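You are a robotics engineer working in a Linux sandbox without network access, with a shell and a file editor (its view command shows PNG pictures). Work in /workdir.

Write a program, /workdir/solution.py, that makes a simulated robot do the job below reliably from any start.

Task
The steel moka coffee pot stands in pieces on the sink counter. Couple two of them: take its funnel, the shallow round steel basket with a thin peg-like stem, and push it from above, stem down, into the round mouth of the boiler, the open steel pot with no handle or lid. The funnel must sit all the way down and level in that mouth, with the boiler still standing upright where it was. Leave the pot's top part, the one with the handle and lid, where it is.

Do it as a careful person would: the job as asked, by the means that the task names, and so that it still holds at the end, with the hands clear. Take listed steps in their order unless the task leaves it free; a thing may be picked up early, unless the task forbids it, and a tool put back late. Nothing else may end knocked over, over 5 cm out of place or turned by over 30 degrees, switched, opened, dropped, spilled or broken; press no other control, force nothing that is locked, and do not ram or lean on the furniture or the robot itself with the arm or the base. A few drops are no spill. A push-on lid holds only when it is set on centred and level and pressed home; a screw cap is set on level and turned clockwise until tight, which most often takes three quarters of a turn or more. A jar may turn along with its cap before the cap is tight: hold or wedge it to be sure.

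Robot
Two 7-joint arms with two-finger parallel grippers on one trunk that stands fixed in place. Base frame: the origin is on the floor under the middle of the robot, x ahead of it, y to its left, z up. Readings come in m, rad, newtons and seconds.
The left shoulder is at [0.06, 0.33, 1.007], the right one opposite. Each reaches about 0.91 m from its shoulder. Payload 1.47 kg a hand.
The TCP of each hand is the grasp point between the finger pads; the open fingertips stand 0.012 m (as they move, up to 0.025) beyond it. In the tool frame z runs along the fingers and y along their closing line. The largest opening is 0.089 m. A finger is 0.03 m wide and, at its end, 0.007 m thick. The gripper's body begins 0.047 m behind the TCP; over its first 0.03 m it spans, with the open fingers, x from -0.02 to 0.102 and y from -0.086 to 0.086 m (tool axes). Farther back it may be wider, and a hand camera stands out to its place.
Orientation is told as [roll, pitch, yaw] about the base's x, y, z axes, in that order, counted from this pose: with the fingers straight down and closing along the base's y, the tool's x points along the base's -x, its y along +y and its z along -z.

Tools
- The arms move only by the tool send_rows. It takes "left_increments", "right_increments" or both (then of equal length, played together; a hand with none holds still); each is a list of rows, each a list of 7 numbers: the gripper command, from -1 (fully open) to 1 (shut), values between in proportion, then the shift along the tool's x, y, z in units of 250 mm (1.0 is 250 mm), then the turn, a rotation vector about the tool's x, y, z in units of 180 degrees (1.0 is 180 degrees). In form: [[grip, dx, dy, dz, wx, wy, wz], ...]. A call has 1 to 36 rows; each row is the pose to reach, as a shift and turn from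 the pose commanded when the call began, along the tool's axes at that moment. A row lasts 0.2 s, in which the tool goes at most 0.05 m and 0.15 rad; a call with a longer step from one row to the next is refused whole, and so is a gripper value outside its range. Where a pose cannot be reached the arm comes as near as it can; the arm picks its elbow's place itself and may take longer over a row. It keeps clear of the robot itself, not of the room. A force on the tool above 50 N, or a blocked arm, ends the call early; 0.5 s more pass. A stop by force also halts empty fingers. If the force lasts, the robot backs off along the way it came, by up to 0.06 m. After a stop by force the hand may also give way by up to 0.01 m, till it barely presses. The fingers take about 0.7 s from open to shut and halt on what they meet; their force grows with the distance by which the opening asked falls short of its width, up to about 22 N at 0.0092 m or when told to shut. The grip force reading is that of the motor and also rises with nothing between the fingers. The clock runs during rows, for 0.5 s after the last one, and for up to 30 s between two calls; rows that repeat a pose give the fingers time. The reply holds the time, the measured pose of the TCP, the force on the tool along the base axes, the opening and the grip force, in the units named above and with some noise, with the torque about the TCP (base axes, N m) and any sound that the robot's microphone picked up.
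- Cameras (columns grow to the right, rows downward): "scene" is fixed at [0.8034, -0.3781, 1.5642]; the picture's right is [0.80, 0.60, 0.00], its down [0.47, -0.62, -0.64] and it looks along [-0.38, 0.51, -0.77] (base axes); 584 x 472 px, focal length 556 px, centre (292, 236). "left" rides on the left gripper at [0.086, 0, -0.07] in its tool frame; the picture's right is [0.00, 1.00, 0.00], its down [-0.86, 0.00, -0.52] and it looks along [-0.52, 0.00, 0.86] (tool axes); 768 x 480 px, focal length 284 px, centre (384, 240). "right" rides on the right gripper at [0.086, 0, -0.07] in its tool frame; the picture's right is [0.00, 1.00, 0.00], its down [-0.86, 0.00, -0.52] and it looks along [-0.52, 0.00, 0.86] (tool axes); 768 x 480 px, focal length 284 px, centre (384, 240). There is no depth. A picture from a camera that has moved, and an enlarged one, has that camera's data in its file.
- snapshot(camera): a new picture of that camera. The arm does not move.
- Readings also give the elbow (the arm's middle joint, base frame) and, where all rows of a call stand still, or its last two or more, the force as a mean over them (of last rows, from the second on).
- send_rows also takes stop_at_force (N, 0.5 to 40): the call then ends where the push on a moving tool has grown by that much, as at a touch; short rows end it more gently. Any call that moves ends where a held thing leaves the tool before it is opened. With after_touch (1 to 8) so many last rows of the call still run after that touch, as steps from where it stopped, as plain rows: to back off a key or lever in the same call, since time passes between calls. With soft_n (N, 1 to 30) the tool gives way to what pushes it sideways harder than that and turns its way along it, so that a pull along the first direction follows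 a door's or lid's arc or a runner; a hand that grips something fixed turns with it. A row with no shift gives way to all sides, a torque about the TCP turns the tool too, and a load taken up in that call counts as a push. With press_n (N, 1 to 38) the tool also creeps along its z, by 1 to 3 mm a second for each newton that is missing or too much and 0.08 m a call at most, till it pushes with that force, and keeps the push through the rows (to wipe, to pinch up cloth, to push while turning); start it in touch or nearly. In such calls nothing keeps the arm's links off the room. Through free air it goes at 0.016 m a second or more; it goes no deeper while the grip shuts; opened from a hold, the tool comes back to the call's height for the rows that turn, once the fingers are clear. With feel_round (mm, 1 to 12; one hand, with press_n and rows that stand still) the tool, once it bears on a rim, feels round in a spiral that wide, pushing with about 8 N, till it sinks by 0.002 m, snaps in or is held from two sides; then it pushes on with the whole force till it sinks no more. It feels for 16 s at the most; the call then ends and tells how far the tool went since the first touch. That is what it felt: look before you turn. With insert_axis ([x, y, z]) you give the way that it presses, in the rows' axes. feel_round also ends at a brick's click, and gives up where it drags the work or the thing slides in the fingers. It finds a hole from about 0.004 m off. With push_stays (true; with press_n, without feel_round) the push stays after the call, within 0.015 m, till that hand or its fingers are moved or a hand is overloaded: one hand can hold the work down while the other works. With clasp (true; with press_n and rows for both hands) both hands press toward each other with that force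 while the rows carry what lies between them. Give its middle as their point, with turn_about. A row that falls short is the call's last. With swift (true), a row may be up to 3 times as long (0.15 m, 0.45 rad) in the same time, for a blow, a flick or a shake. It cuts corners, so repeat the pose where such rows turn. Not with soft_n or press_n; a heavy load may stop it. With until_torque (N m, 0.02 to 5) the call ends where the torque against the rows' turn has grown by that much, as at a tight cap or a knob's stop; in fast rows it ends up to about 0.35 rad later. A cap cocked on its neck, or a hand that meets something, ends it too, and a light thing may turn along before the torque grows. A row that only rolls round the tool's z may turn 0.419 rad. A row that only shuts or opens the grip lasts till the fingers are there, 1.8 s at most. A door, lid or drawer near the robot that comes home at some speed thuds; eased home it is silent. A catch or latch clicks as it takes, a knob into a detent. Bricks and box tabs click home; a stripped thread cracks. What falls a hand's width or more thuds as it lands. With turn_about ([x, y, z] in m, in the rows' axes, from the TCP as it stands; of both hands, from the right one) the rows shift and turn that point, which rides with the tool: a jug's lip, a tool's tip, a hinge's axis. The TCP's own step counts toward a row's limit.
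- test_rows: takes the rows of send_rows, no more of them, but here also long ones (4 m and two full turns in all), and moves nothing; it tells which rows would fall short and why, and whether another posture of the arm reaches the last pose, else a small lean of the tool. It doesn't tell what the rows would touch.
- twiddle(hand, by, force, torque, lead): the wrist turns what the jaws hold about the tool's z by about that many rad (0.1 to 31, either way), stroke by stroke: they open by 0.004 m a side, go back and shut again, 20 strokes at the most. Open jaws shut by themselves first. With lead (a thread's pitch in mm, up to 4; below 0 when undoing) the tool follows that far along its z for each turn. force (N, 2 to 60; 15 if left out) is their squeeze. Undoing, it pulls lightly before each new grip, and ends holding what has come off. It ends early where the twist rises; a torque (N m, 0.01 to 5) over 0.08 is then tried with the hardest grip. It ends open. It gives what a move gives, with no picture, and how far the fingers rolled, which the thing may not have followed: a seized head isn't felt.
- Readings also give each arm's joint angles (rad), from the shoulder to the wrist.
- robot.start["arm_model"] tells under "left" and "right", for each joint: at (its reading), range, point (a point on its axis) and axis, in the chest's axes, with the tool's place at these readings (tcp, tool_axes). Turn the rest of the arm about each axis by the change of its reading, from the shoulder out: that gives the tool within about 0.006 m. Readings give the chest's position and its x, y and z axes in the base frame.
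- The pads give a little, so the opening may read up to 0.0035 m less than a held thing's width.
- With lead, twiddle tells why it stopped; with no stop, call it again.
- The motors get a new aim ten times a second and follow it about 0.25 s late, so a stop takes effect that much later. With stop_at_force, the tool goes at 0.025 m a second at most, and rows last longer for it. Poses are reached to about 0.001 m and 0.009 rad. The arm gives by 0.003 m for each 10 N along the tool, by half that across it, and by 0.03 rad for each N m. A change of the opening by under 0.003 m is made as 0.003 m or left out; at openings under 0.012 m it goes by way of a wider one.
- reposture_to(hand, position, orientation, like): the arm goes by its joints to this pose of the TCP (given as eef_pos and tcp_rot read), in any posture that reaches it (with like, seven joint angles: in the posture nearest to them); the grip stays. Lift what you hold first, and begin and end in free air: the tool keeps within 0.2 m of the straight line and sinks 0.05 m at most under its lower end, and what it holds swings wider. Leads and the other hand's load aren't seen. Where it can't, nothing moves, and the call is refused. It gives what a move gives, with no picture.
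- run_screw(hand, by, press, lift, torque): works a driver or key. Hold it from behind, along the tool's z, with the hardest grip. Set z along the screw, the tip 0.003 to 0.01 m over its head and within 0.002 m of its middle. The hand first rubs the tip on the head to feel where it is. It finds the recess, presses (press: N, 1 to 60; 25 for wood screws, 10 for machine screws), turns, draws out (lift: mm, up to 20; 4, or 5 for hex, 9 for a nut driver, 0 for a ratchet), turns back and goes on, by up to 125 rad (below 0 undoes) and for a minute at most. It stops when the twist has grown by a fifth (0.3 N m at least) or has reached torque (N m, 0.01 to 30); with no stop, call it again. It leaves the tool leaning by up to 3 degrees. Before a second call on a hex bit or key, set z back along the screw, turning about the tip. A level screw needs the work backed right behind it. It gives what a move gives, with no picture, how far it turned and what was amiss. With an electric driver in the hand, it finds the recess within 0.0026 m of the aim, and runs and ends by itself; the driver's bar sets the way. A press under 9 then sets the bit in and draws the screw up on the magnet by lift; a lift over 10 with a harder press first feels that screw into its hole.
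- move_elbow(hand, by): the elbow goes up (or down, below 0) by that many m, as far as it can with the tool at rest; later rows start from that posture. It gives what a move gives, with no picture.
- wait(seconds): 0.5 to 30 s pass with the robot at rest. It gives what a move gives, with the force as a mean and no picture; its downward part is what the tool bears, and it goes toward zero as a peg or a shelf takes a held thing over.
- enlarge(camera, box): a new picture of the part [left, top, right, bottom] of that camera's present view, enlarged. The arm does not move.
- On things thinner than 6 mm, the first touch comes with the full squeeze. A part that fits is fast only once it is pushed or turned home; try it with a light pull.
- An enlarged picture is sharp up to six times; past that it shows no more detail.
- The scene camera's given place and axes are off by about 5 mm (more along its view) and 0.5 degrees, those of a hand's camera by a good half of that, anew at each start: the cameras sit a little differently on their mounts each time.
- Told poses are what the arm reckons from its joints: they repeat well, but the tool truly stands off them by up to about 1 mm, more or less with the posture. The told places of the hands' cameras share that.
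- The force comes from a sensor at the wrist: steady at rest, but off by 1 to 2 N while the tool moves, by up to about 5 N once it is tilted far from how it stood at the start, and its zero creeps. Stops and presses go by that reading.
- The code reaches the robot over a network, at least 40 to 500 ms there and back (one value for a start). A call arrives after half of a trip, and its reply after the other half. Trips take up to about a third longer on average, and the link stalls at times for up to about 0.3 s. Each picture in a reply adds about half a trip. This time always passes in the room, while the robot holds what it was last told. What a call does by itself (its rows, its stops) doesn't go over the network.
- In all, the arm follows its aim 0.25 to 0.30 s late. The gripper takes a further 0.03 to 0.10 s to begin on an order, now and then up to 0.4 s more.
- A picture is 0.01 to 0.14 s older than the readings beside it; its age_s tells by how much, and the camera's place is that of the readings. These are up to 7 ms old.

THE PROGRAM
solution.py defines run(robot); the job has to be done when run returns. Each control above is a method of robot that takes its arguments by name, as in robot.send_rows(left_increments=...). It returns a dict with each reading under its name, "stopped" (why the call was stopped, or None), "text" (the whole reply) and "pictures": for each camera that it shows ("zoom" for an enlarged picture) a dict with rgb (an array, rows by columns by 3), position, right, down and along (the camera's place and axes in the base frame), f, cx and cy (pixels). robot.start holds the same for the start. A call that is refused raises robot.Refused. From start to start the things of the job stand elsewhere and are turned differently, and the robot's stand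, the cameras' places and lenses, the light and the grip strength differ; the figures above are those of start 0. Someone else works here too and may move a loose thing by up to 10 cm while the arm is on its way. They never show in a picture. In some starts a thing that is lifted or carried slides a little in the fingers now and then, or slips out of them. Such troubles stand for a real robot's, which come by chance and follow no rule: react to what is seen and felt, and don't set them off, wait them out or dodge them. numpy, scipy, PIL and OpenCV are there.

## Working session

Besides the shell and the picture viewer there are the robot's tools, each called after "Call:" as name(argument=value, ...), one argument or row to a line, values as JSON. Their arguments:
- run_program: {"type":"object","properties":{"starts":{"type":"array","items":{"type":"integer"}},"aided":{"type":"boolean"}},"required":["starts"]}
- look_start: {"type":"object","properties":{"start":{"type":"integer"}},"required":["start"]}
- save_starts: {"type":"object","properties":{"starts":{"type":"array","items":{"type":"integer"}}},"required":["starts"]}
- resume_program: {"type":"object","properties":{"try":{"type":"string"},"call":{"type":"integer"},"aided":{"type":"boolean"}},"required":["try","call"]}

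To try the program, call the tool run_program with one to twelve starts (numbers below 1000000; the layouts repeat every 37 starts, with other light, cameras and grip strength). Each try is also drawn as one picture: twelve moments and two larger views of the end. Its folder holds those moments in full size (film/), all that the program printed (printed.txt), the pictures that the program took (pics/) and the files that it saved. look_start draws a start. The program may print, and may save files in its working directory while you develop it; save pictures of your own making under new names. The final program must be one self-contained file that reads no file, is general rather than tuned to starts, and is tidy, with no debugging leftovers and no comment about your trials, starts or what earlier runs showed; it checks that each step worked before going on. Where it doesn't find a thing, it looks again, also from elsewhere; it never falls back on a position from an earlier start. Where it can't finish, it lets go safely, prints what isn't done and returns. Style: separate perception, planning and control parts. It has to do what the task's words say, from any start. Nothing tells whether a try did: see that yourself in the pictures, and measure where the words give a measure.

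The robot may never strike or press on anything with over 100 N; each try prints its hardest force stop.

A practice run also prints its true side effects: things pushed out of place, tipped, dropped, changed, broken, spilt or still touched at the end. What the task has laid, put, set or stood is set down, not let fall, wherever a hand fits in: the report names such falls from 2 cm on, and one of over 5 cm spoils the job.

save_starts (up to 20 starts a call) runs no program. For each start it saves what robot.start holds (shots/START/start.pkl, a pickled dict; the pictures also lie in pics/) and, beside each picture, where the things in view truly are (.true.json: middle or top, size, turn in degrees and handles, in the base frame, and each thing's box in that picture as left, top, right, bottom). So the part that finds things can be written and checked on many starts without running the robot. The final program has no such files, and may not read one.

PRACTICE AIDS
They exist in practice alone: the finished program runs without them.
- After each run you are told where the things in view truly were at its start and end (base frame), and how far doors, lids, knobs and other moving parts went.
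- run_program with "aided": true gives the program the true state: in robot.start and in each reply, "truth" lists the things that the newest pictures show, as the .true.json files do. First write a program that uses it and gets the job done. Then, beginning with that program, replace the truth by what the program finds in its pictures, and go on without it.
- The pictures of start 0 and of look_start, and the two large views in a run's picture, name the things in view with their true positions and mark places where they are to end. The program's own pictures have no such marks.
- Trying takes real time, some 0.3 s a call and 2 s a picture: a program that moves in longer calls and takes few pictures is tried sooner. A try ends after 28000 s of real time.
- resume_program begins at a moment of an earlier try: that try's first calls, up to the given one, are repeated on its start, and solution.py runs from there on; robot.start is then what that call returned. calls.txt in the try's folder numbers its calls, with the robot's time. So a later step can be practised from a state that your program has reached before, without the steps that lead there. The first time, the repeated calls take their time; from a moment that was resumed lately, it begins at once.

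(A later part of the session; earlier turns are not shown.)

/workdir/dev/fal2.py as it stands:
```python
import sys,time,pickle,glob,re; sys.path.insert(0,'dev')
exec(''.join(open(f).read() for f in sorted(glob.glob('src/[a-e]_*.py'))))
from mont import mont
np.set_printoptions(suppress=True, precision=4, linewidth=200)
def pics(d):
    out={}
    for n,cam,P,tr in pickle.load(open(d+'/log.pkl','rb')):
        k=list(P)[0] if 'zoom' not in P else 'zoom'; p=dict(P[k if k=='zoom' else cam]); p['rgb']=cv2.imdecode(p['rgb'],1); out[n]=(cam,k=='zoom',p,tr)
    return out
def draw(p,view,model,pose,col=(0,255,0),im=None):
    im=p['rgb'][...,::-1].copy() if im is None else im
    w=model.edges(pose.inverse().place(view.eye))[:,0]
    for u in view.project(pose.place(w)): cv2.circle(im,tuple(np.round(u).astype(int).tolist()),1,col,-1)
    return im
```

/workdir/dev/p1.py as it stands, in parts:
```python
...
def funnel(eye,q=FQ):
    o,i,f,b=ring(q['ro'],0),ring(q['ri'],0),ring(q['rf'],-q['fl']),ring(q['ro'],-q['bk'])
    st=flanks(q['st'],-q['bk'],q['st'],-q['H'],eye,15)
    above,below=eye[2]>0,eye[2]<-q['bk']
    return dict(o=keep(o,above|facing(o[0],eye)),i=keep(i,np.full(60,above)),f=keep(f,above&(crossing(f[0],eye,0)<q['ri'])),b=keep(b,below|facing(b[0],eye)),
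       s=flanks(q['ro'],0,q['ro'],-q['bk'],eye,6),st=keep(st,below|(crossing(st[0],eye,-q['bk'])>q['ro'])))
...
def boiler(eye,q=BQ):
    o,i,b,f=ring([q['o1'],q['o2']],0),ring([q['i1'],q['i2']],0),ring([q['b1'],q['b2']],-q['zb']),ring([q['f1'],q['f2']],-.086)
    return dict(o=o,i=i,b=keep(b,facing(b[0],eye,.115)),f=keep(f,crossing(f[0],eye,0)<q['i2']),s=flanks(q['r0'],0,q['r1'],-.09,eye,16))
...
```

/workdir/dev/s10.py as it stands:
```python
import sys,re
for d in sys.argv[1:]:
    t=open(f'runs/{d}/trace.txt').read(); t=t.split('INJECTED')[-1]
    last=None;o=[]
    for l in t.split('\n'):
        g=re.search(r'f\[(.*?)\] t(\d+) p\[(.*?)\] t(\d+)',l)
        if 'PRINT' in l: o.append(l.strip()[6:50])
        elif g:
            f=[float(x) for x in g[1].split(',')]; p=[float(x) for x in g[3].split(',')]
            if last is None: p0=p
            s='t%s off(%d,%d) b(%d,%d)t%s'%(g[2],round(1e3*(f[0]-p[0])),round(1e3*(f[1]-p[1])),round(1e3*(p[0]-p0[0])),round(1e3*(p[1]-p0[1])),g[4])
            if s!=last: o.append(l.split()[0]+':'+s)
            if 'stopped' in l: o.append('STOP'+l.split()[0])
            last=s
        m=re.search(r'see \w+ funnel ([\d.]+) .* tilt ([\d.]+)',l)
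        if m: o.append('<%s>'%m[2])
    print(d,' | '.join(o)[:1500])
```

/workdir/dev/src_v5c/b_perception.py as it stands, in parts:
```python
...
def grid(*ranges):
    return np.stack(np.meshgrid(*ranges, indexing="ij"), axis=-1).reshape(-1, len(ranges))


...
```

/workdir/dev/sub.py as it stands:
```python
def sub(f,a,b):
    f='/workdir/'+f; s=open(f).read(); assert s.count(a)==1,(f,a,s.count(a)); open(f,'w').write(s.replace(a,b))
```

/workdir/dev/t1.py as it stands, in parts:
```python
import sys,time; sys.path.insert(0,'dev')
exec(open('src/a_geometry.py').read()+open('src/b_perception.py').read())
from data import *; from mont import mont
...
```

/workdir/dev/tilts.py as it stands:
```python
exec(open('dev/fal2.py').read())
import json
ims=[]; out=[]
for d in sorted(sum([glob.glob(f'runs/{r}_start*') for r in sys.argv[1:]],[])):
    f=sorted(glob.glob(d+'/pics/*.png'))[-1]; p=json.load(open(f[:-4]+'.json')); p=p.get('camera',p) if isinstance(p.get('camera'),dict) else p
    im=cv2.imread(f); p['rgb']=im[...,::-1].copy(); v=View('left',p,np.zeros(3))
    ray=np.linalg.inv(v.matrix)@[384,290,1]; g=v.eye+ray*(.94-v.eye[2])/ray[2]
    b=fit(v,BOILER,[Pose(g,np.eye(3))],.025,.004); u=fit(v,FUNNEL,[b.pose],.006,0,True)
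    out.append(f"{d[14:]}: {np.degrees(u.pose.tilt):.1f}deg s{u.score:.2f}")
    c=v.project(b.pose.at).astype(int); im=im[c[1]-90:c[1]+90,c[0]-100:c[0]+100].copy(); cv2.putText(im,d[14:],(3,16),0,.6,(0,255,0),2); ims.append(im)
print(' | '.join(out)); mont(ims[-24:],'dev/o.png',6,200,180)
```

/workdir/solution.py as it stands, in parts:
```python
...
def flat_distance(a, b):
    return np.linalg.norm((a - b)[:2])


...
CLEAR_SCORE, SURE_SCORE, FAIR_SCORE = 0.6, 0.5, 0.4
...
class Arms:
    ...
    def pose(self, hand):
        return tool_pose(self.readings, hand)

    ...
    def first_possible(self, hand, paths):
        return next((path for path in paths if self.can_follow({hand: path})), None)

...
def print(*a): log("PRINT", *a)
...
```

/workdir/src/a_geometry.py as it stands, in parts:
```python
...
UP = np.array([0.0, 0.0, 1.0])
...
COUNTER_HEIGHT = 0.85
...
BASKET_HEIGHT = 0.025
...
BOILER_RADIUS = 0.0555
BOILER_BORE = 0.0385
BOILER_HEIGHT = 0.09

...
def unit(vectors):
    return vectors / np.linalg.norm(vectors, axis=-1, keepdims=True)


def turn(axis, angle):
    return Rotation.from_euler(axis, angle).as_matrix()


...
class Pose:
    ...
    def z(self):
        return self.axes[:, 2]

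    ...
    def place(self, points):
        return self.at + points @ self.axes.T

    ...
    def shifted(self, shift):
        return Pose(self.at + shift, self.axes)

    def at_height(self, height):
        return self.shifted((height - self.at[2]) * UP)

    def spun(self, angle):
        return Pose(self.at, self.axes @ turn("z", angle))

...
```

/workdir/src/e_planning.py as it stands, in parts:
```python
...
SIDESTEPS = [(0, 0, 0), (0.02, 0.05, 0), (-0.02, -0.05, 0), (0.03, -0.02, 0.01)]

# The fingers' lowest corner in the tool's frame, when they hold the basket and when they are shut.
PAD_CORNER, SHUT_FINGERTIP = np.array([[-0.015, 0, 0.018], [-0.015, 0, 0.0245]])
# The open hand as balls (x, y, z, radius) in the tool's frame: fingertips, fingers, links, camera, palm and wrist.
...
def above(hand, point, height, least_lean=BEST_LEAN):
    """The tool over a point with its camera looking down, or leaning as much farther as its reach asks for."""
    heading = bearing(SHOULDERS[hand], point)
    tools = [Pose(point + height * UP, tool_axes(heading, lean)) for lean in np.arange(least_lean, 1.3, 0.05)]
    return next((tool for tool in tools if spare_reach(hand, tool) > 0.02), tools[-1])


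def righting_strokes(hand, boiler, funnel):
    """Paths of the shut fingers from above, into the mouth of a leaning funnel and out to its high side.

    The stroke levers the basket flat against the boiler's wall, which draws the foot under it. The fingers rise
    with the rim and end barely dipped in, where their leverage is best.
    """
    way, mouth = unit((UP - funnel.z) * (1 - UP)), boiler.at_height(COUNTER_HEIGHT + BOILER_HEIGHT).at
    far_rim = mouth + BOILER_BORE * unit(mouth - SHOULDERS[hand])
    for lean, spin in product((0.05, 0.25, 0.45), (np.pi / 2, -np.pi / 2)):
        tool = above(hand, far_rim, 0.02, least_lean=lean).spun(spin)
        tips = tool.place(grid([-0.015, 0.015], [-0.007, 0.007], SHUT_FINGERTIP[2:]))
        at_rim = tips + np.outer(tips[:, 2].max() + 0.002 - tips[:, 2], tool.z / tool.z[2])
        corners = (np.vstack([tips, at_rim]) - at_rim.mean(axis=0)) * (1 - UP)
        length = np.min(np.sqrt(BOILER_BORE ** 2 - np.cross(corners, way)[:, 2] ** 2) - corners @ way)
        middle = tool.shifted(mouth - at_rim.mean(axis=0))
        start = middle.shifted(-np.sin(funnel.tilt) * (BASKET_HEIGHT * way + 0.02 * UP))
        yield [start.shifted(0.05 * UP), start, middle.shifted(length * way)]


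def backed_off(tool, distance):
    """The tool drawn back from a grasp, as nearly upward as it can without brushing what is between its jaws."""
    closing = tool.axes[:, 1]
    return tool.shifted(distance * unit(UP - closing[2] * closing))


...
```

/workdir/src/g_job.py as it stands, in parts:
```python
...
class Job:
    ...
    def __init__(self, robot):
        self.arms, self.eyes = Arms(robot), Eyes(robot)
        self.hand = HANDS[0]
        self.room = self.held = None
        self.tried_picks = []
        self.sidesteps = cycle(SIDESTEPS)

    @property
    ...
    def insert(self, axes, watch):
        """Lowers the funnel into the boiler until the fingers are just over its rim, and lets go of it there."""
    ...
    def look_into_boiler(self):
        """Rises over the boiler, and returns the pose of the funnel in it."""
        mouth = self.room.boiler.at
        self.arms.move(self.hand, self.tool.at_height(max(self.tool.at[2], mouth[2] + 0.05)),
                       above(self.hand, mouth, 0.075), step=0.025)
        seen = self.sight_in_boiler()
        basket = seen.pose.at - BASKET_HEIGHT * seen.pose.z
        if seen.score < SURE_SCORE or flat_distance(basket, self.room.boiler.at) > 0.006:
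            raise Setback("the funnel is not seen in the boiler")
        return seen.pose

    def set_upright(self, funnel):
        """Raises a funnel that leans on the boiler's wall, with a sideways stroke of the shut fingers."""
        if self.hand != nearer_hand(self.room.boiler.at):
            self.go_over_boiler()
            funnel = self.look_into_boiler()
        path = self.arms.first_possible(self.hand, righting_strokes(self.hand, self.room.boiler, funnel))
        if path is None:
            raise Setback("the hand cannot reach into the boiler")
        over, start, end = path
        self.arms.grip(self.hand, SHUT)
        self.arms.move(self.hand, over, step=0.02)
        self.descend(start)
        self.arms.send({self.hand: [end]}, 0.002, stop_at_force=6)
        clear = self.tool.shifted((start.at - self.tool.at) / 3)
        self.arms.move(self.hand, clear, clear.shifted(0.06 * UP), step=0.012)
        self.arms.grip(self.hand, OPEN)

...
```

```bash
cd /workdir && python - <<'E'
import sys; sys.path.insert(0,'dev')
from sub import sub
s=open('src/e_planning.py').read()
a=s.index('def righting_strokes'); b=s.index('def backed_off')
s=s[:a]+'''def righting_strokes(hand, boiler, funnel, veer):
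    """Paths of the shut fingers from above, into the mouth of a leaning funnel and out to its high side.

    The stroke rises with the rim and levers the basket against the boiler's wall, which draws the foot under it.
    """
    way = turn("z", veer) @ unit((UP - funnel.z) * (1 - UP))
    mouth = boiler.at_height(COUNTER_HEIGHT + BOILER_HEIGHT).at
    for lean in (0.1, 0.25, 0.4, 0.55):
        tool = above(hand, mouth + 0.02 * way, 0.02, least_lean=lean)
        tool = tool.spun(np.arctan2(*(way @ tool.axes)[1::-1]) % np.pi - np.pi / 2)
        tips = tool.place(grid([-0.015, 0.015], [-0.007, 0.007], SHUT_FINGERTIP[2:]))
        at_rim = tips + np.outer(tips[:, 2].max() + 0.005 - tips[:, 2], tool.z / tool.z[2])
        corners = (np.vstack([tips, at_rim]) - at_rim.mean(axis=0)) * (1 - UP)
        length = np.min(np.sqrt(BOILER_BORE ** 2 - np.cross(corners, way)[:, 2] ** 2) - corners @ way)
        middle = tool.shifted(mouth - at_rim.mean(axis=0))
        start = middle.shifted(-np.sin(funnel.tilt) * (BASKET_HEIGHT * way + 0.018 * UP))
        yield [start.shifted(0.05 * UP), start, middle.shifted(length * way)]


'''+s[b:]
open('src/e_planning.py','w').write(s)
sub('src/a_geometry.py','BOILER_BORE = 0.0385\n','BOILER_BORE = 0.038\n')
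sub('src/g_job.py','self.room.boiler, funnel))\n        if path is None','self.room.boiler, funnel, next(self.veers)))\n        if path is None')
sub('src/g_job.py','        self.sidesteps = cycle(SIDESTEPS)\n','        self.sidesteps, self.veers = cycle(SIDESTEPS), cycle(VEERS)\n')
sub('src/e_planning.py','\n# The fingers\' lowest','# Turns that give each new stroke at a leaning funnel another direction than the one before.\nVEERS = [0, 0.5, -0.5]\n\n# The fingers\' lowest')
E
cat dev/x17.py > dev/x22.py; echo "MOST_SLIDE = 0.04" >> dev/x22.py; dev/build.sh dev dev/x22.py
```

```text
1247 solution.py
```

Call:
resume_program(
  try="052_start1034",
  call=36,
  aided=true,
)

```text
start 1034: the program ran to its end; ended at 159 s after 51 calls; force stops 0; side effects: none; picture: runs/057_start1034/film.png
truly, at the start (base frame, m): moka funnel middle [0.77, 0.211, 0.893], turned 15.0 degrees; moka pot middle [0.707, 0.058, 0.895], turned -137.0 degrees; sponge middle [0.631, -0.379, 0.87]
truly, at the end (base frame, m): moka funnel middle [0.712, 0.047, 0.897], turned -10.0 degrees; sponge middle [0.631, -0.379, 0.87]; moka lid middle [0.8, -0.3, 0.976], turned to -0.0 degrees (shut 0.0, open 100.0)
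truly, parts that move: moka lid turns from 0 (shut) to 100 (open) degrees: -0 at the start, -0 to -0 on the way, -0 at the end; kettle lid turns from 0 (shut) to 82 (open) degrees: -0 at the start, -0 to -0 on the way, -0 at the end; kettle switch turns from 0 (shut) to 14 (open) degrees: 0 at the start, 0 to 0 on the way, 0 at the end
```

Call:
resume_program(
  try="052_start1041",
  call=36,
  aided=true,
)

```text
start 1041: the program ran to its end; ended at 223 s after 89 calls; force stops 0; side effects: none; picture: runs/058_start1041/film.png
truly, at the start (base frame, m): moka funnel middle [0.805, 0.235, 0.893], turned 177.0 degrees; moka pot middle [0.713, 0.004, 0.895], turned 117.0 degrees
truly, at the end (base frame, m): moka funnel middle [0.747, 0.015, 0.897], turned 159.0 degrees; sponge middle [0.631, -0.379, 0.87]; moka lid middle [0.8, -0.3, 0.976], turned to -0.0 degrees (shut 0.0, open 100.0)
truly, parts that move: moka lid turns from 0 (shut) to 100 (open) degrees: -0 at the start, -0 to -0 on the way, -0 at the end; kettle lid turns from 0 (shut) to 82 (open) degrees: -0 at the start, -0 to -0 on the way, -0 at the end; kettle switch turns from 0 (shut) to 14 (open) degrees: 0 at the start, 0 to 0 on the way, 0 at the end
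```

Call:
resume_program(
  try="052_start1032",
  call=35,
  aided=true,
)

```text
start 1032: the program ran to its end; ended at 129 s after 43 calls; force stops 0; side effects: none; picture: runs/059_start1032/film.png
truly, at the start (base frame, m): moka funnel middle [0.771, 0.055, 0.893], turned 103.0 degrees; moka pot top [0.667, -0.294, 0.854], turned 18.0 degrees; moka pot middle [0.667, -0.294, 0.895], turned 18.0 degrees
truly, at the end (base frame, m): moka funnel middle [0.661, -0.311, 0.897], turned 44.0 degrees; moka pot top [0.663, -0.305, 0.854], turned 19.0 degrees; moka pot middle [0.663, -0.305, 0.895], turned 19.0 degrees; moka lid middle [0.75, -0.45, 0.976], turned to -0.0 degrees (shut 0.0, open 100.0); sponge middle [0.581, -0.529, 0.87]
truly, parts that move: moka lid turns from 0 (shut) to 100 (open) degrees: -0 at the start, -0 to -0 on the way, -0 at the end; kettle lid turns from 0 (shut) to 82 (open) degrees: -0 at the start, -0 to -0 on the way, -0 at the end; kettle switch turns from 0 (shut) to 14 (open) degrees: 0 at the start, 0 to 0 on the way, 0 at the end
```

```bash
cd /workdir && python dev/s10.py $(cd runs; ls -d 05[789]_start*) | cut -c1-800
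```

```text
057_start1034 10:t21 off(2,-9) b(0,0)t0 | <21.8> | <21.4> | 21:t6 off(1,-6) b(2,-6)t0 | 22:t10 off(1,-4) b(2,-6)t0 | <8.9> | 30:t7 off(3,-6) b(3,-8)t0 | 31:t11 off(2,-3) b(3,-8)t0 | <9.8> | 39:t4 off(1,-6) b(2,-12)t0 | 40:t1 off(3,1) b(2,-12)t0 | <1.2> | 46:t2 off(3,1) b(2,-12)t0 | STOP46 | 47:t1 off(3,1) b(2,-12)t0 | <1.2> | The funnel sits all the way down and level i
058_start1041 10:t17 off(7,2) b(0,0)t0 | <16.5> | <17.1> | 21:t8 off(8,0) b(4,1)t0 | 22:t12 off(5,0) b(4,1)t0 | <12.0> | 30:t8 off(7,2) b(8,4)t0 | 31:t11 off(4,2) b(9,4)t0 | <10.3> | 39:t8 off(8,0) b(11,4)t0 | 40:t12 off(5,1) b(11,4)t0 | <11.6> | 48:t7 off(8,1) b(15,4)t0 | 49:t11 off(4,1) b(15,4)t0 | <10.8> | 57:t8 off(6,2) b(20,8)t0 | 58:t11 off(4,2) b(20,8)t0 | <10.8> | 66:t8 off(7,0) b(22,7)t0 | 67:t12 off(4,1) b(22,7)t0 | <11.5> | 75:t8 off(8,0) b(25,8)t0 | 76:t12 off(5,0) b(25,8)t0 | <11.6> | 84:t8 off(7,2) b(29,10)t0 | 85:t11 off(5,1) b(29,10)t0 | Not done: the funnel is not seated in the bo
059_start1032 3:t44 off(-6,-12) b(0,0)t0 | <44.1> | <44.2> | 21:t5 off(-2,-6) b(-5,-7)t0 | 22:t9 off(0,-4) b(-5,-7)t0 | <9.2> | 30:t3 off(-2,-6) b(-4,-11)t0 | <4.8> | STOP37 | <4.8> | The funnel sits all the way down and level i
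```

```bash
cd /workdir; python - <<'E'
import sys; sys.path.insert(0,'dev')
from sub import sub
sub('src/g_job.py','''        path = self.arms.first_possible(self.hand, righting_strokes(self.hand, self.room.boiler, funnel, next(self.veers)))
''','''        paths = righting_strokes(self.hand, self.room.boiler, funnel, next(self.veers))
        path = self.arms.first_possible(self.hand, paths)
''')
E
dev/build.sh; awk 'length>120{print FILENAME": "FNR}' solution.py; python - <<'E'
import ast,re,collections
s=open('/workdir/solution.py').read(); t=ast.parse(s)
names=set()
for n in ast.walk(t):
    if isinstance(n,(ast.FunctionDef,ast.ClassDef)): names.add(n.name)
    elif isinstance(n,ast.Name) and isinstance(n.ctx,ast.Store): names.add(n.id)
    elif isinstance(n,ast.alias): names.add(n.asname or n.name)
    elif isinstance(n,ast.arg): names.add(n.arg)
print([n for n in names if len(re.findall(r'\b'+n+r'\b',s))<2])
print(re.findall(r'.*(?:open\(|truth|pickle|TODO|trial\b|start \d).*',s))
E
diff -ru dev/src_v5b src
```

```text
1185 solution.py
['__matmul__']
[]
diff -ru dev/src_v5b/a_geometry.py src/a_geometry.py
--- dev/src_v5b/a_geometry.py	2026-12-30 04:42:32.138100142 +0000
+++ src/a_geometry.py	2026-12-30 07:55:49.523559084 +0000
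@@ -35,6 +35,7 @@
     (FUNNEL_RADIUS, 0), (FUNNEL_RADIUS, BASKET_HEIGHT), (STEM_RADIUS, 0.065), (STEM_RADIUS, FUNNEL_HEIGHT))])
 LYING_TILT, BALANCED_TILT = np.radians([65, 97])
 BOILER_RADIUS = 0.0555
+BOILER_BORE = 0.038
 BOILER_HEIGHT = 0.09
 
 
diff -ru dev/src_v5b/e_planning.py src/e_planning.py
--- dev/src_v5b/e_planning.py	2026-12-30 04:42:32.139032882 +0000
+++ src/e_planning.py	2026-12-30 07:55:49.524867574 +0000
@@ -12,6 +12,8 @@
 LOOKOUTS = [(0.42, 0.25, 1.18, -0.3, 0.87), (0.5, 0.38, 1.2, -0.5, 0.7), (0.36, 0.17, 1.22, 0.3, 0.7)]
 # Shifts that give each new search for a fallen funnel other views than the one before.
 SIDESTEPS = [(0, 0, 0), (0.02, 0.05, 0), (-0.02, -0.05, 0), (0.03, -0.02, 0.01)]
+# Turns that give each new stroke at a leaning funnel another direction than the one before.
+VEERS = [0, 0.5, -0.5]
 
 # The fingers' lowest corner in the tool's frame, when they hold the basket and when they are shut.
 PAD_CORNER, SHUT_FINGERTIP = np.array([[-0.015, 0, 0.018], [-0.015, 0, 0.0245]])
@@ -70,19 +72,23 @@
     return next((tool for tool in tools if spare_reach(hand, tool) > 0.02), tools[-1])
 
 
-def righting_stroke(hand, boiler, funnel):
-    """Two poses of the shut fingers, dipped into a leaning funnel: in its middle, and out at its high side.
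+def righting_strokes(hand, boiler, funnel, veer):
+    """Paths of the shut fingers from above, into the mouth of a leaning funnel and out to its high side.
 
-    The stroke lays the basket flat against the boiler's wall, which draws the foot under it.
+    The stroke rises with the rim and levers the basket against the boiler's wall, which draws the foot under it.
     """
-    way = unit((UP - funnel.z) * (1 - UP))
-    tool = above(hand, boiler.at + 0.02 * way, 0.02, least_lean=0.1)
-    tool = tool.spun((np.arctan2(*(way @ tool.axes)[1::-1]) + np.pi / 4) % (np.pi / 2) - np.pi / 4)
-    tips = tool.place(grid([-0.015, 0.015], [-0.007, 0.007], SHUT_FINGERTIP[2:]))
-    start = tool.shifted(boiler.at - [*tips.mean(axis=0)[:2], tips[:, 2].max() + 0.005])
-    corners = (tips - tips.mean(axis=0)) * (1 - UP)
-    length = np.min(np.sqrt(0.038 ** 2 - np.cross(corners, way)[:, 2] ** 2) - corners @ way)
-    return start, start.shifted(length * way)
+    way = turn("z", veer) @ unit((UP - funnel.z) * (1 - UP))
+    mouth = boiler.at_height(COUNTER_HEIGHT + BOILER_HEIGHT).at
+    for lean in (0.1, 0.25, 0.4, 0.55):
+        tool = above(hand, mouth + 0.02 * way, 0.02, least_lean=lean)
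+        tool = tool.spun(np.arctan2(*(way @ tool.axes)[1::-1]) % np.pi - np.pi / 2)
+        tips = tool.place(grid([-0.015, 0.015], [-0.007, 0.007], SHUT_FINGERTIP[2:]))
+        at_rim = tips + np.outer(tips[:, 2].max() + 0.005 - tips[:, 2], tool.z / tool.z[2])
+        corners = (np.vstack([tips, at_rim]) - at_rim.mean(axis=0)) * (1 - UP)
+        length = np.min(np.sqrt(BOILER_BORE ** 2 - np.cross(corners, way)[:, 2] ** 2) - corners @ way)
+        middle = tool.shifted(mouth - at_rim.mean(axis=0))
+        start = middle.shifted(-np.sin(funnel.tilt) * (BASKET_HEIGHT * way + 0.018 * UP))
+        yield [start.shifted(0.05 * UP), start, middle.shifted(length * way)]
 
 
 def backed_off(tool, distance):
@@ -118,9 +124,11 @@
 
 
 def poses_in_boiler(boiler):
-    """How the funnel may stand in the boiler: upright, or leaning on its wall."""
-    leans = [tipped(heading, tilt) for heading in circle(8) for tilt in (0.16, 0.32)]
-    return [boiler] + [Pose(boiler.at + BASKET_HEIGHT * (axes[:, 2] - UP), axes) for axes in leans]
+    """How the funnel may stand in the boiler: upright, or leaning with the floor of its basket near the axis."""
+    floor = boiler.at - FUNNEL_HEIGHT * UP
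+    return [boiler] + [resting_funnel(floor + BASKET_HEIGHT * np.sin(tilt) * way, heading, tilt)
+                       for tilt, count in ((0.16, 8), (0.32, 8), (0.55, 12), (0.77, 20), (0.9, 20))
+                       for heading, way in zip(circle(count), compass(count))]
 
 
 class Room:
diff -ru dev/src_v5b/f_control.py src/f_control.py
--- dev/src_v5b/f_control.py	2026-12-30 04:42:32.138792392 +0000
+++ src/f_control.py	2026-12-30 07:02:35.499229203 +0000
@@ -50,6 +50,9 @@
     def can_follow(self, paths):
         return "fall short" not in self.robot.test_rows(**self.rows(paths))["text"]
 
+    def first_possible(self, hand, paths):
+        return next((path for path in paths if self.can_follow({hand: path})), None)
+
     def send(self, paths, step=0.04, **options):
         """Leads each hand through its list of poses. Returns why the move was stopped, or None."""
         tracks = {hand: route(hand, [self.pose(hand), *path], step) for hand, path in paths.items()}
diff -ru dev/src_v5b/g_job.py src/g_job.py
--- dev/src_v5b/g_job.py	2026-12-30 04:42:32.139085842 +0000
+++ src/g_job.py	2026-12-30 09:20:00.283412686 +0000
@@ -6,6 +6,7 @@
 
 MOST_ATTEMPTS = 20
 LEVEL_TILT = np.radians(5)
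+MOST_SLIDE = 0.02
 
 
 def other(hand):
@@ -20,7 +21,7 @@
         self.hand = HANDS[0]
         self.room = self.held = None
         self.tried_picks = []
-        self.sidesteps = cycle(SIDESTEPS)
+        self.sidesteps, self.veers = cycle(SIDESTEPS), cycle(VEERS)
 
     @property
     def tool(self):
@@ -55,7 +56,7 @@
         return True
 
     def is_in_boiler(self, funnel):
-        return flat_distance(funnel.at, self.room.boiler.at) < 0.02
+        return flat_distance(funnel.at, self.room.boiler.at) < FUNNEL_RADIUS
 
     def survey(self, untouched):
         """Finds the boiler and the sink, and returns the funnel's pose. An untouched funnel is likely to stand."""
@@ -213,12 +214,17 @@
         if self.hand != nearer_hand(self.room.boiler.at):
             self.go_over_boiler()
             funnel = self.look_into_boiler()
-        start, end = righting_stroke(self.hand, self.room.boiler, funnel)
+        paths = righting_strokes(self.hand, self.room.boiler, funnel, next(self.veers))
+        path = self.arms.first_possible(self.hand, paths)
+        if path is None:
+            raise Setback("the hand cannot reach into the boiler")
+        over, start, end = path
         self.arms.grip(self.hand, SHUT)
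-        self.arms.move(self.hand, start.shifted(0.04 * UP), step=0.02)
+        self.arms.move(self.hand, over, step=0.02)
         self.descend(start)
-        self.arms.send({self.hand: [end, start]}, 0.002, stop_at_force=6)
-        self.arms.move(self.hand, start, start.shifted(0.06 * UP), step=0.012)
+        self.arms.send({self.hand: [end]}, 0.002, stop_at_force=6)
+        clear = self.tool.shifted((start.at - self.tool.at) / 3)
+        self.arms.move(self.hand, clear, clear.shifted(0.06 * UP), step=0.012)
         self.arms.grip(self.hand, OPEN)
 
     def press(self, funnel):
@@ -244,10 +250,12 @@
 
     def push_home(self):
         """Pushes the funnel in the boiler until it is felt to be down and seen to be level."""
-        is_down = False
+        is_down, stood = False, self.room.boiler.at
         for _ in range(8):
             funnel = self.look_into_boiler()
             if funnel.tilt > LEVEL_TILT:
+                if flat_distance(self.room.boiler.at, stood) > MOST_SLIDE:
+                    raise Failure("it leans, and the boiler slides when it is set upright")
                 self.set_upright(funnel)
                 is_down = False
             elif is_down:
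@@ -258,7 +266,7 @@
 
     def lay_down(self, ways):
         """Lowers the held funnel onto a free spot: along the first way that the arm can go, or else as it is held."""
-        path = next((way.path for way in ways if self.arms.can_follow({self.hand: way.path})), None)
+        path = self.arms.first_possible(self.hand, (way.path for way in ways))
         try:
             if path:
                 self.arms.move(self.hand, *path[:-1], step=0.035)
```

```bash
cd /workdir && python - <<'E'
import sys; sys.path.insert(0,'dev')
from sub import sub
sub('src/g_job.py','''        basket = seen.pose.at - BASKET_HEIGHT * seen.pose.z
        if seen.score < SURE_SCORE or flat_distance(basket, self.room.boiler.at) > 0.006:
''','''        is_centred = flat_distance(seen.pose.at - BASKET_HEIGHT * seen.pose.z, self.room.boiler.at) < 0.006
        if seen.score < (SURE_SCORE if is_centred else CLEAR_SCORE):
''')
E
dev/build.sh && awk 'length>120' solution.py; rm -rf dev/src_v6; cp -r src dev/src_v6; cp solution.py dev/final_v6.py; grep -c "dev shim" solution.py
```

```text
1185 solution.py
0
```

Call:
run_program(
  starts=[258,259,260,261,262,263,264,265,266,267,268,269],
)

```text
start 258: the program ran to its end; ended at 68 s after 46 calls; force stops 0; side effects: none; picture: runs/060_start258/film.png
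truly, at the start (base frame, m): moka funnel middle [0.652, -0.032, 0.893], turned -107.0 degrees; moka pot top [0.659, -0.166, 0.854], turned 81.0 degrees; moka pot middle [0.659, -0.166, 0.895], turned 81.0 degrees; sponge middle [0.531, -0.479, 0.87]; moka lid middle [0.7, -0.4, 0.976], turned to -0.0 degrees (shut 0.0, open 100.0); moka top middle [0.725, -0.4, 0.909], turned 0.0 degrees; kettle lid middle [0.834, -0.178, 1.065], turned to -0.0 degrees (shut 0.0, open 82.0); electric kettle middle [0.839, -0.205, 0.966], turned -80.0 degrees
truly, at the end (base frame, m): moka funnel middle [0.659, -0.165, 0.897], turned -124.0 degrees; moka pot top [0.659, -0.166, 0.854], turned 81.0 degrees; moka lid middle [0.7, -0.4, 0.976], turned to -0.0 degrees (shut 0.0, open 100.0); moka pot middle [0.659, -0.166, 0.895], turned 81.0 degrees; sponge middle [0.531, -0.479, 0.87]; kettle lid middle [0.834, -0.178, 1.065], turned to -0.0 degrees (shut 0.0, open 82.0); moka top middle [0.725, -0.4, 0.909], turned 0.0 degrees
truly, parts that move: moka lid turns from 0 (shut) to 100 (open) degrees: -0 at the start, -0 to -0 on the way, -0 at the end; kettle lid turns from 0 (shut) to 82 (open) degrees: -0 at the start, -0 to -0 on the way, -0 at the end; kettle switch turns from 0 (shut) to 14 (open) degrees: 0 at the start, 0 to 0 on the way, 0 at the end; sink tap turns from 0 (shut) to 120 (open) degrees: 0 at the start, 0 to 0 on the way, 0 at the end
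The funnel sits all the way down and level in the boiler.

start 259: the program ran to its end; ended at 70 s after 46 calls; force stops 0; side effects: none; picture: runs/060_start259/film.png
truly, at the start (base frame, m): moka funnel middle [0.673, 0.134, 0.893], turned -71.0 degrees; moka pot top [0.673, -0.131, 0.854], turned -10.0 degrees; moka pot middle [0.673, -0.131, 0.895], turned -10.0 degrees; sponge middle [0.581, -0.429, 0.87]; moka lid middle [0.75, -0.35, 0.976], turned to -0.0 degrees (shut 0.0, open 100.0); moka top middle [0.775, -0.35, 0.909], turned 0.0 degrees; front right burner knob middle [0.446, 0.935, 0.785], turned to 0.0 degrees (shut 0.0, open 160.0)
truly, at the end (base frame, m): moka funnel middle [0.675, -0.13, 0.897], turned -99.0 degrees; sponge middle [0.581, -0.429, 0.87]; moka lid middle [0.75, -0.35, 0.976], turned to -0.0 degrees (shut 0.0, open 100.0); moka pot middle [0.673, -0.131, 0.895], turned -10.0 degrees
truly, parts that move: moka lid turns from 0 (shut) to 100 (open) degrees: -0 at the start, -0 to -0 on the way, -0 at the end; front right burner knob turns from 0 (shut) to 160 (open) degrees: 0 at the start, 0 to 0 on the way, 0 at the end; kettle lid turns from 0 (shut) to 82 (open) degrees: -0 at the start, -0 to -0 on the way, -0 at the end; kettle switch turns from 0 (shut) to 14 (open) degrees: 0 at the start, 0 to 0 on the way, 0 at the end
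The funnel sits all the way down and level in the boiler.

start 260: the program ran to its end; ended at 147 s after 92 calls; force stops 0; side effects: none; picture: runs/060_start260/film.png
truly, at the start (base frame, m): moka funnel middle [0.73, -0.053, 0.893], turned 158.0 degrees; moka pot top [0.708, -0.226, 0.854], turned 131.0 degrees
truly, at the end (base frame, m): moka funnel middle [0.714, -0.231, 0.897], turned 176.0 degrees; moka pot top [0.711, -0.228, 0.854], turned 132.0 degrees; moka pot middle [0.711, -0.228, 0.895], turned 132.0 degrees; sponge middle [0.631, -0.479, 0.87]
truly, parts that move: moka lid turns from 0 (shut) to 100 (open) degrees: -0 at the start, -0 to -0 on the way, -0 at the end; kettle lid turns from 0 (shut) to 82 (open) degrees: -0 at the start, -0 to -0 on the way, -0 at the end; kettle switch turns from 0 (shut) to 14 (open) degrees: 0 at the start, 0 to 0 on the way, 0 at the end; sink tap turns from 0 (shut) to 120 (open) degrees: 0 at the start, 0 to 0 on the way, 0 at the end
Looking again, as a move was stopped: stopped in row 6 (right hand): the held thing left the tool; the commanded pose is now the measured one.
The funnel sits all the way down and level in the boiler.

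start 261: the program ran to its end; ended at 237 s after 121 calls; force stops 0; side effects: none; picture: runs/060_start261/film.png
truly, at the start (base frame, m): moka funnel middle [0.727, 0.081, 0.893], turned -41.0 degrees; moka pot top [0.764, -0.222, 0.854], turned 1.0 degrees
truly, at the end (base frame, m): moka funnel middle [0.765, -0.22, 0.897], turned 42.0 degrees; moka pot top [0.764, -0.222, 0.854], turned 1.0 degrees; sponge middle [0.631, -0.479, 0.87]
truly, parts that move: kettle lid turns from 0 (shut) to 82 (open) degrees: -0 at the start, -0 to -0 on the way, -0 at the end; moka lid turns from 0 (shut) to 100 (open) degrees: -0 at the start, -0 to -0 on the way, -0 at the end; kettle switch turns from 0 (shut) to 14 (open) degrees: 0 at the start, 0 to 0 on the way, 0 at the end; sink tap turns from 0 (shut) to 120 (open) degrees: 0 at the start, 0 to 0 on the way, 0 at the end
Looking again, as a move was stopped: stopped in row 6 (right hand): the held thing left the tool; the commanded pose is now the measured one.
The funnel sits all the way down and level in the boiler.

start 262: the program ran to its end; ended at 60 s after 46 calls; force stops 0; side effects: none; picture: runs/060_start262/film.png
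truly, at the start (base frame, m): moka funnel middle [0.677, -0.013, 0.893], turned -144.0 degrees; moka pot middle [0.614, -0.172, 0.895], turned 13.0 degrees; moka lid middle [0.7, -0.45, 0.976], turned to -0.0 degrees (shut 0.0, open 100.0); sponge middle [0.531, -0.529, 0.87]; moka top middle [0.725, -0.45, 0.909], turned 0.0 degrees; kettle lid middle [0.834, -0.228, 1.065], turned to -0.0 degrees (shut 0.0, open 82.0); electric kettle middle [0.839, -0.255, 0.966], turned -80.0 degrees
truly, at the end (base frame, m): moka funnel middle [0.614, -0.171, 0.897], turned -144.0 degrees; moka pot top [0.614, -0.172, 0.854], turned 13.0 degrees; moka pot middle [0.614, -0.172, 0.895], turned 13.0 degrees; moka lid middle [0.7, -0.45, 0.976], turned to -0.0 degrees (shut 0.0, open 100.0); kettle lid middle [0.834, -0.228, 1.065], turned to -0.0 degrees (shut 0.0, open 82.0); sponge middle [0.531, -0.529, 0.87]
truly, parts that move: moka lid turns from 0 (shut) to 100 (open) degrees: -0 at the start, -0 to -0 on the way, -0 at the end; kettle lid turns from 0 (shut) to 82 (open) degrees: -0 at the start, -0 to -0 on the way, -0 at the end; kettle switch turns from 0 (shut) to 14 (open) degrees: 0 at the start, 0 to 0 on the way, 0 at the end; sink tap turns from 0 (shut) to 120 (open) degrees: 0 at the start, 0 to 0 on the way, 0 at the end
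The funnel sits all the way down and level in the boiler.

start 263: the program ran to its end; ended at 58 s after 45 calls; force stops 0; side effects: none; picture: runs/060_start263/film.png
truly, at the start (base frame, m): moka funnel middle [0.907, 0.181, 0.893], turned -90.0 degrees; sponge middle [0.631, -0.329, 0.87]
truly, at the end (base frame, m): moka funnel middle [0.745, 0.033, 0.897], turned -92.0 degrees; sponge middle [0.631, -0.329, 0.87]; moka lid middle [0.8, -0.25, 0.976], turned to -0.0 degrees (shut 0.0, open 100.0)
truly, parts that move: moka lid turns from 0 (shut) to 100 (open) degrees: -0 at the start, -0 to -0 on the way, -0 at the end; kettle lid turns from 0 (shut) to 82 (open) degrees: -0 at the start, -0 to -0 on the way, -0 at the end; kettle switch turns from 0 (shut) to 14 (open) degrees: 0 at the start, 0 to 0 on the way, 0 at the end
The funnel sits all the way down and level in the boiler.

start 264: the program ran to its end; ended at 74 s after 48 calls; force stops 0; side effects: none; picture: runs/060_start264/film.png
truly, at the start (base frame, m): moka funnel middle [0.805, 0.235, 0.893], turned 177.0 degrees; moka pot middle [0.713, 0.004, 0.895], turned 117.0 degrees; sponge middle [0.631, -0.379, 0.87]
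truly, at the end (base frame, m): moka funnel middle [0.713, 0.004, 0.897], turned 140.0 degrees; sponge middle [0.631, -0.379, 0.87]; moka lid middle [0.8, -0.3, 0.976], turned to -0.0 degrees (shut 0.0, open 100.0)
truly, parts that move: moka lid turns from 0 (shut) to 100 (open) degrees: -0 at the start, -0 to -0 on the way, -0 at the end; kettle lid turns from 0 (shut) to 82 (open) degrees: -0 at the start, -0 to -0 on the way, -0 at the end; kettle switch turns from 0 (shut) to 14 (open) degrees: 0 at the start, 0 to 0 on the way, 0 at the end
The funnel sits all the way down and level in the boiler.

start 265: the program ran to its end; ended at 82 s after 47 calls; force stops 0; side effects: none; picture: runs/060_start265/film.png
truly, at the start (base frame, m): moka funnel middle [0.783, 0.071, 0.893], turned -177.0 degrees; moka pot top [0.653, -0.17, 0.856], turned 165.0 degrees; moka pot middle [0.655, -0.17, 0.897], turned 165.0 degrees; sponge middle [0.581, -0.429, 0.87]
truly, at the end (base frame, m): moka funnel middle [0.658, -0.169, 0.899], turned 165.0 degrees; moka pot middle [0.655, -0.17, 0.897], turned 165.0 degrees; sponge middle [0.581, -0.429, 0.87]; moka lid middle [0.75, -0.35, 0.976], turned to -0.0 degrees (shut 0.0, open 100.0)
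truly, parts that move: moka lid turns from 0 (shut) to 100 (open) degrees: -0 at the start, -0 to -0 on the way, -0 at the end; kettle lid turns from 0 (shut) to 82 (open) degrees: -0 at the start, -0 to -0 on the way, -0 at the end; kettle switch turns from 0 (shut) to 14 (open) degrees: 0 at the start, 0 to 0 on the way, 0 at the end
The funnel sits all the way down and level in the boiler.

start 266: the program ran to its end; ended at 83 s after 46 calls; force stops 0; side effects: none; picture: runs/060_start266/film.png
truly, at the start (base frame, m): moka funnel middle [0.739, 0.084, 0.893], turned 70.0 degrees; moka pot middle [0.664, -0.11, 0.895], turned -29.0 degrees; sponge middle [0.581, -0.479, 0.87]; moka lid middle [0.75, -0.4, 0.976], turned to -0.0 degrees (shut 0.0, open 100.0); moka top middle [0.775, -0.4, 0.909], turned 0.0 degrees
truly, at the end (base frame, m): moka funnel middle [0.664, -0.11, 0.897], turned 38.0 degrees; moka pot middle [0.664, -0.11, 0.895], turned -29.0 degrees; moka lid middle [0.75, -0.4, 0.976], turned to -0.0 degrees (shut 0.0, open 100.0); sponge middle [0.581, -0.479, 0.87]
truly, parts that move: moka lid turns from 0 (shut) to 100 (open) degrees: -0 at the start, -0 to -0 on the way, -0 at the end; kettle lid turns from 0 (shut) to 82 (open) degrees: -0 at the start, -0 to -0 on the way, -0 at the end; kettle switch turns from 0 (shut) to 14 (open) degrees: 0 at the start, 0 to 0 on the way, 0 at the end
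The funnel sits all the way down and level in the boiler.

start 267: the program ran to its end; ended at 60 s after 46 calls; force stops 0; side effects: none; picture: runs/060_start267/film.png
truly, at the start (base frame, m): moka funnel middle [0.844, 0.137, 0.893], turned 31.0 degrees; moka pot top [0.663, -0.128, 0.854], turned -136.0 degrees; moka pot middle [0.663, -0.128, 0.895], turned -136.0 degrees; sponge middle [0.581, -0.429, 0.87]; moka lid middle [0.75, -0.35, 0.976], turned to -0.0 degrees (shut 0.0, open 100.0); moka top middle [0.775, -0.35, 0.909], turned 0.0 degrees
truly, at the end (base frame, m): moka funnel middle [0.662, -0.128, 0.897], turned 10.0 degrees; sponge middle [0.581, -0.429, 0.87]; moka lid middle [0.75, -0.35, 0.976], turned to -0.0 degrees (shut 0.0, open 100.0); moka pot middle [0.663, -0.128, 0.895], turned -136.0 degrees
truly, parts that move: moka lid turns from 0 (shut) to 100 (open) degrees: -0 at the start, -0 to -0 on the way, -0 at the end; kettle lid turns from 0 (shut) to 82 (open) degrees: -0 at the start, -0 to -0 on the way, -0 at the end; kettle switch turns from 0 (shut) to 14 (open) degrees: 0 at the start, 0 to 0 on the way, 0 at the end; sink tap turns from 0 (shut) to 120 (open) degrees: 0 at the start, 0 to 0 on the way, 0 at the end
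The funnel sits all the way down and level in the boiler.

start 268: the program ran to its end; ended at 62 s after 46 calls; force stops 0; side effects: none; picture: runs/060_start268/film.png
truly, at the start (base frame, m): moka funnel middle [0.719, 0.151, 0.893], turned -128.0 degrees; moka pot top [0.725, -0.094, 0.854], turned 76.0 degrees
truly, at the end (base frame, m): moka funnel middle [0.724, -0.093, 0.897], turned -145.0 degrees; sponge middle [0.631, -0.429, 0.87]; moka lid middle [0.8, -0.35, 0.976], turned to -0.0 degrees (shut 0.0, open 100.0)
truly, parts that move: moka lid turns from 0 (shut) to 100 (open) degrees: -0 at the start, -0 to -0 on the way, -0 at the end; kettle lid turns from 0 (shut) to 82 (open) degrees: -0 at the start, -0 to -0 on the way, -0 at the end; kettle switch turns from 0 (shut) to 14 (open) degrees: 0 at the start, 0 to 0 on the way, 0 at the end
The funnel sits all the way down and level in the boiler.

start 269: the program ran to its end; ended at 62 s after 46 calls; force stops 0; side effects: none; picture: runs/060_start269/film.png
truly, at the start (base frame, m): moka funnel middle [0.696, 0.177, 0.893], turned -150.0 degrees; moka pot top [0.688, -0.16, 0.854], turned 96.0 degrees; sponge middle [0.581, -0.379, 0.87]; moka pot middle [0.688, -0.16, 0.895], turned 96.0 degrees; moka lid middle [0.75, -0.3, 0.976], turned to -0.0 degrees (shut 0.0, open 100.0)
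truly, at the end (base frame, m): moka funnel middle [0.69, -0.159, 0.897], turned -171.0 degrees; sponge middle [0.581, -0.379, 0.87]; moka lid middle [0.75, -0.3, 0.976], turned to -0.0 degrees (shut 0.0, open 100.0); moka pot middle [0.688, -0.16, 0.895], turned 96.0 degrees; moka top middle [0.775, -0.3, 0.909], turned 0.0 degrees
truly, parts that move: moka lid turns from 0 (shut) to 100 (open) degrees: -0 at the start, -0 to -0 on the way, -0 at the end; kettle lid turns from 0 (shut) to 82 (open) degrees: -0 at the start, -0 to -0 on the way, -0 at the end; kettle switch turns from 0 (shut) to 14 (open) degrees: 0 at the start, 0 to 0 on the way, 0 at the end
The funnel sits all the way down and level in the boiler.
```

```bash
cd /workdir; cmp solution.py dev/final_v6.py && echo same; python dev/tilts.py 060
```

```text
same
258: 1.6deg s0.80 | 259: 0.8deg s0.81 | 260: 1.3deg s0.86 | 261: 0.8deg s0.79 | 262: 1.0deg s0.84 | 263: 2.4deg s0.76 | 264: 1.5deg s0.77 | 265: 2.5deg s0.81 | 266: 0.8deg s0.88 | 267: 0.8deg s0.78 | 268: 0.9deg s0.90 | 269: 1.1deg s0.81
```

View /workdir/dev/o.png

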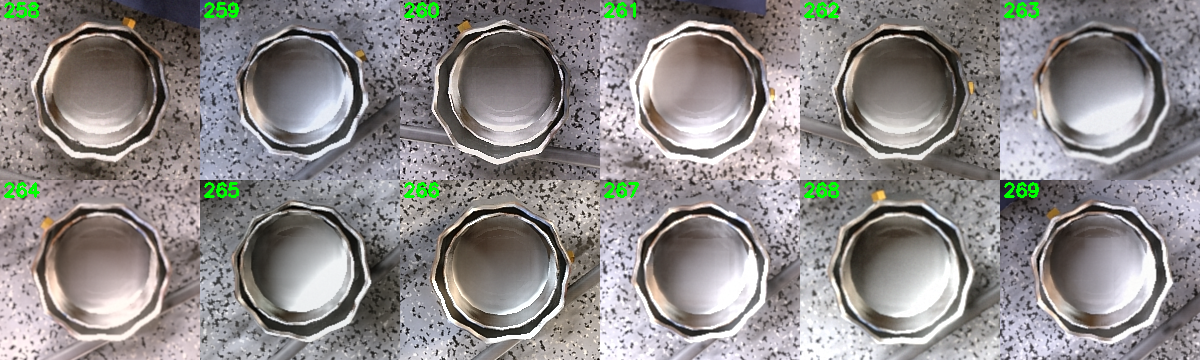

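View /workdir/runs/060_start260/film.png

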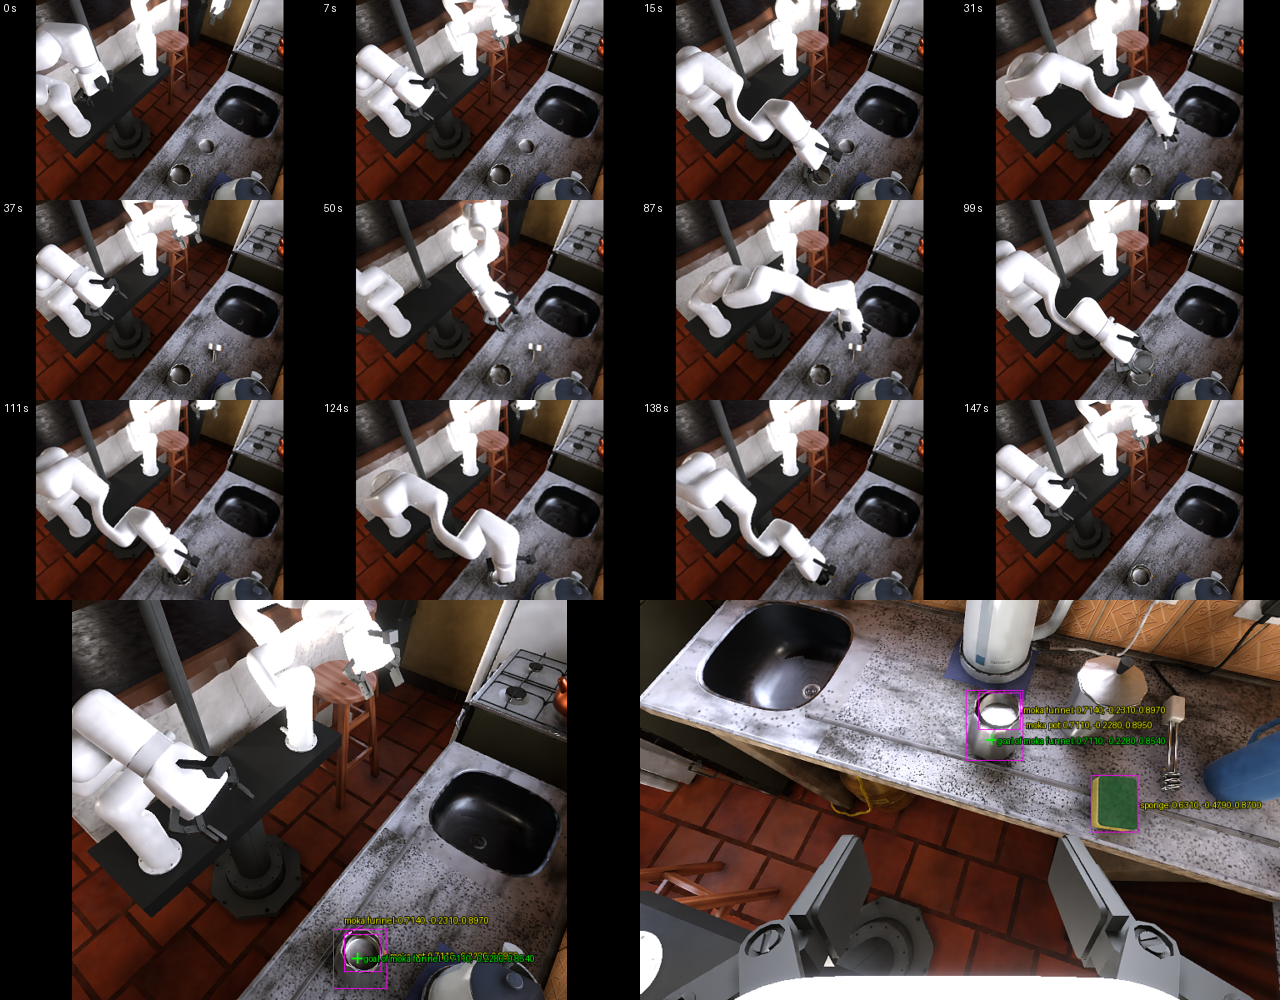

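```bash
cd /workdir && cmp solution.py dev/final_v6.py && echo same && wc -l solution.py && ls runs | tail -15
```

```text
same
1185 solution.py
057_start1034
058_start1041
059_start1032
060_start258
060_start259
060_start260
060_start261
060_start262
060_start263
060_start264
060_start265
060_start266
060_start267
060_start268
060_start269
```

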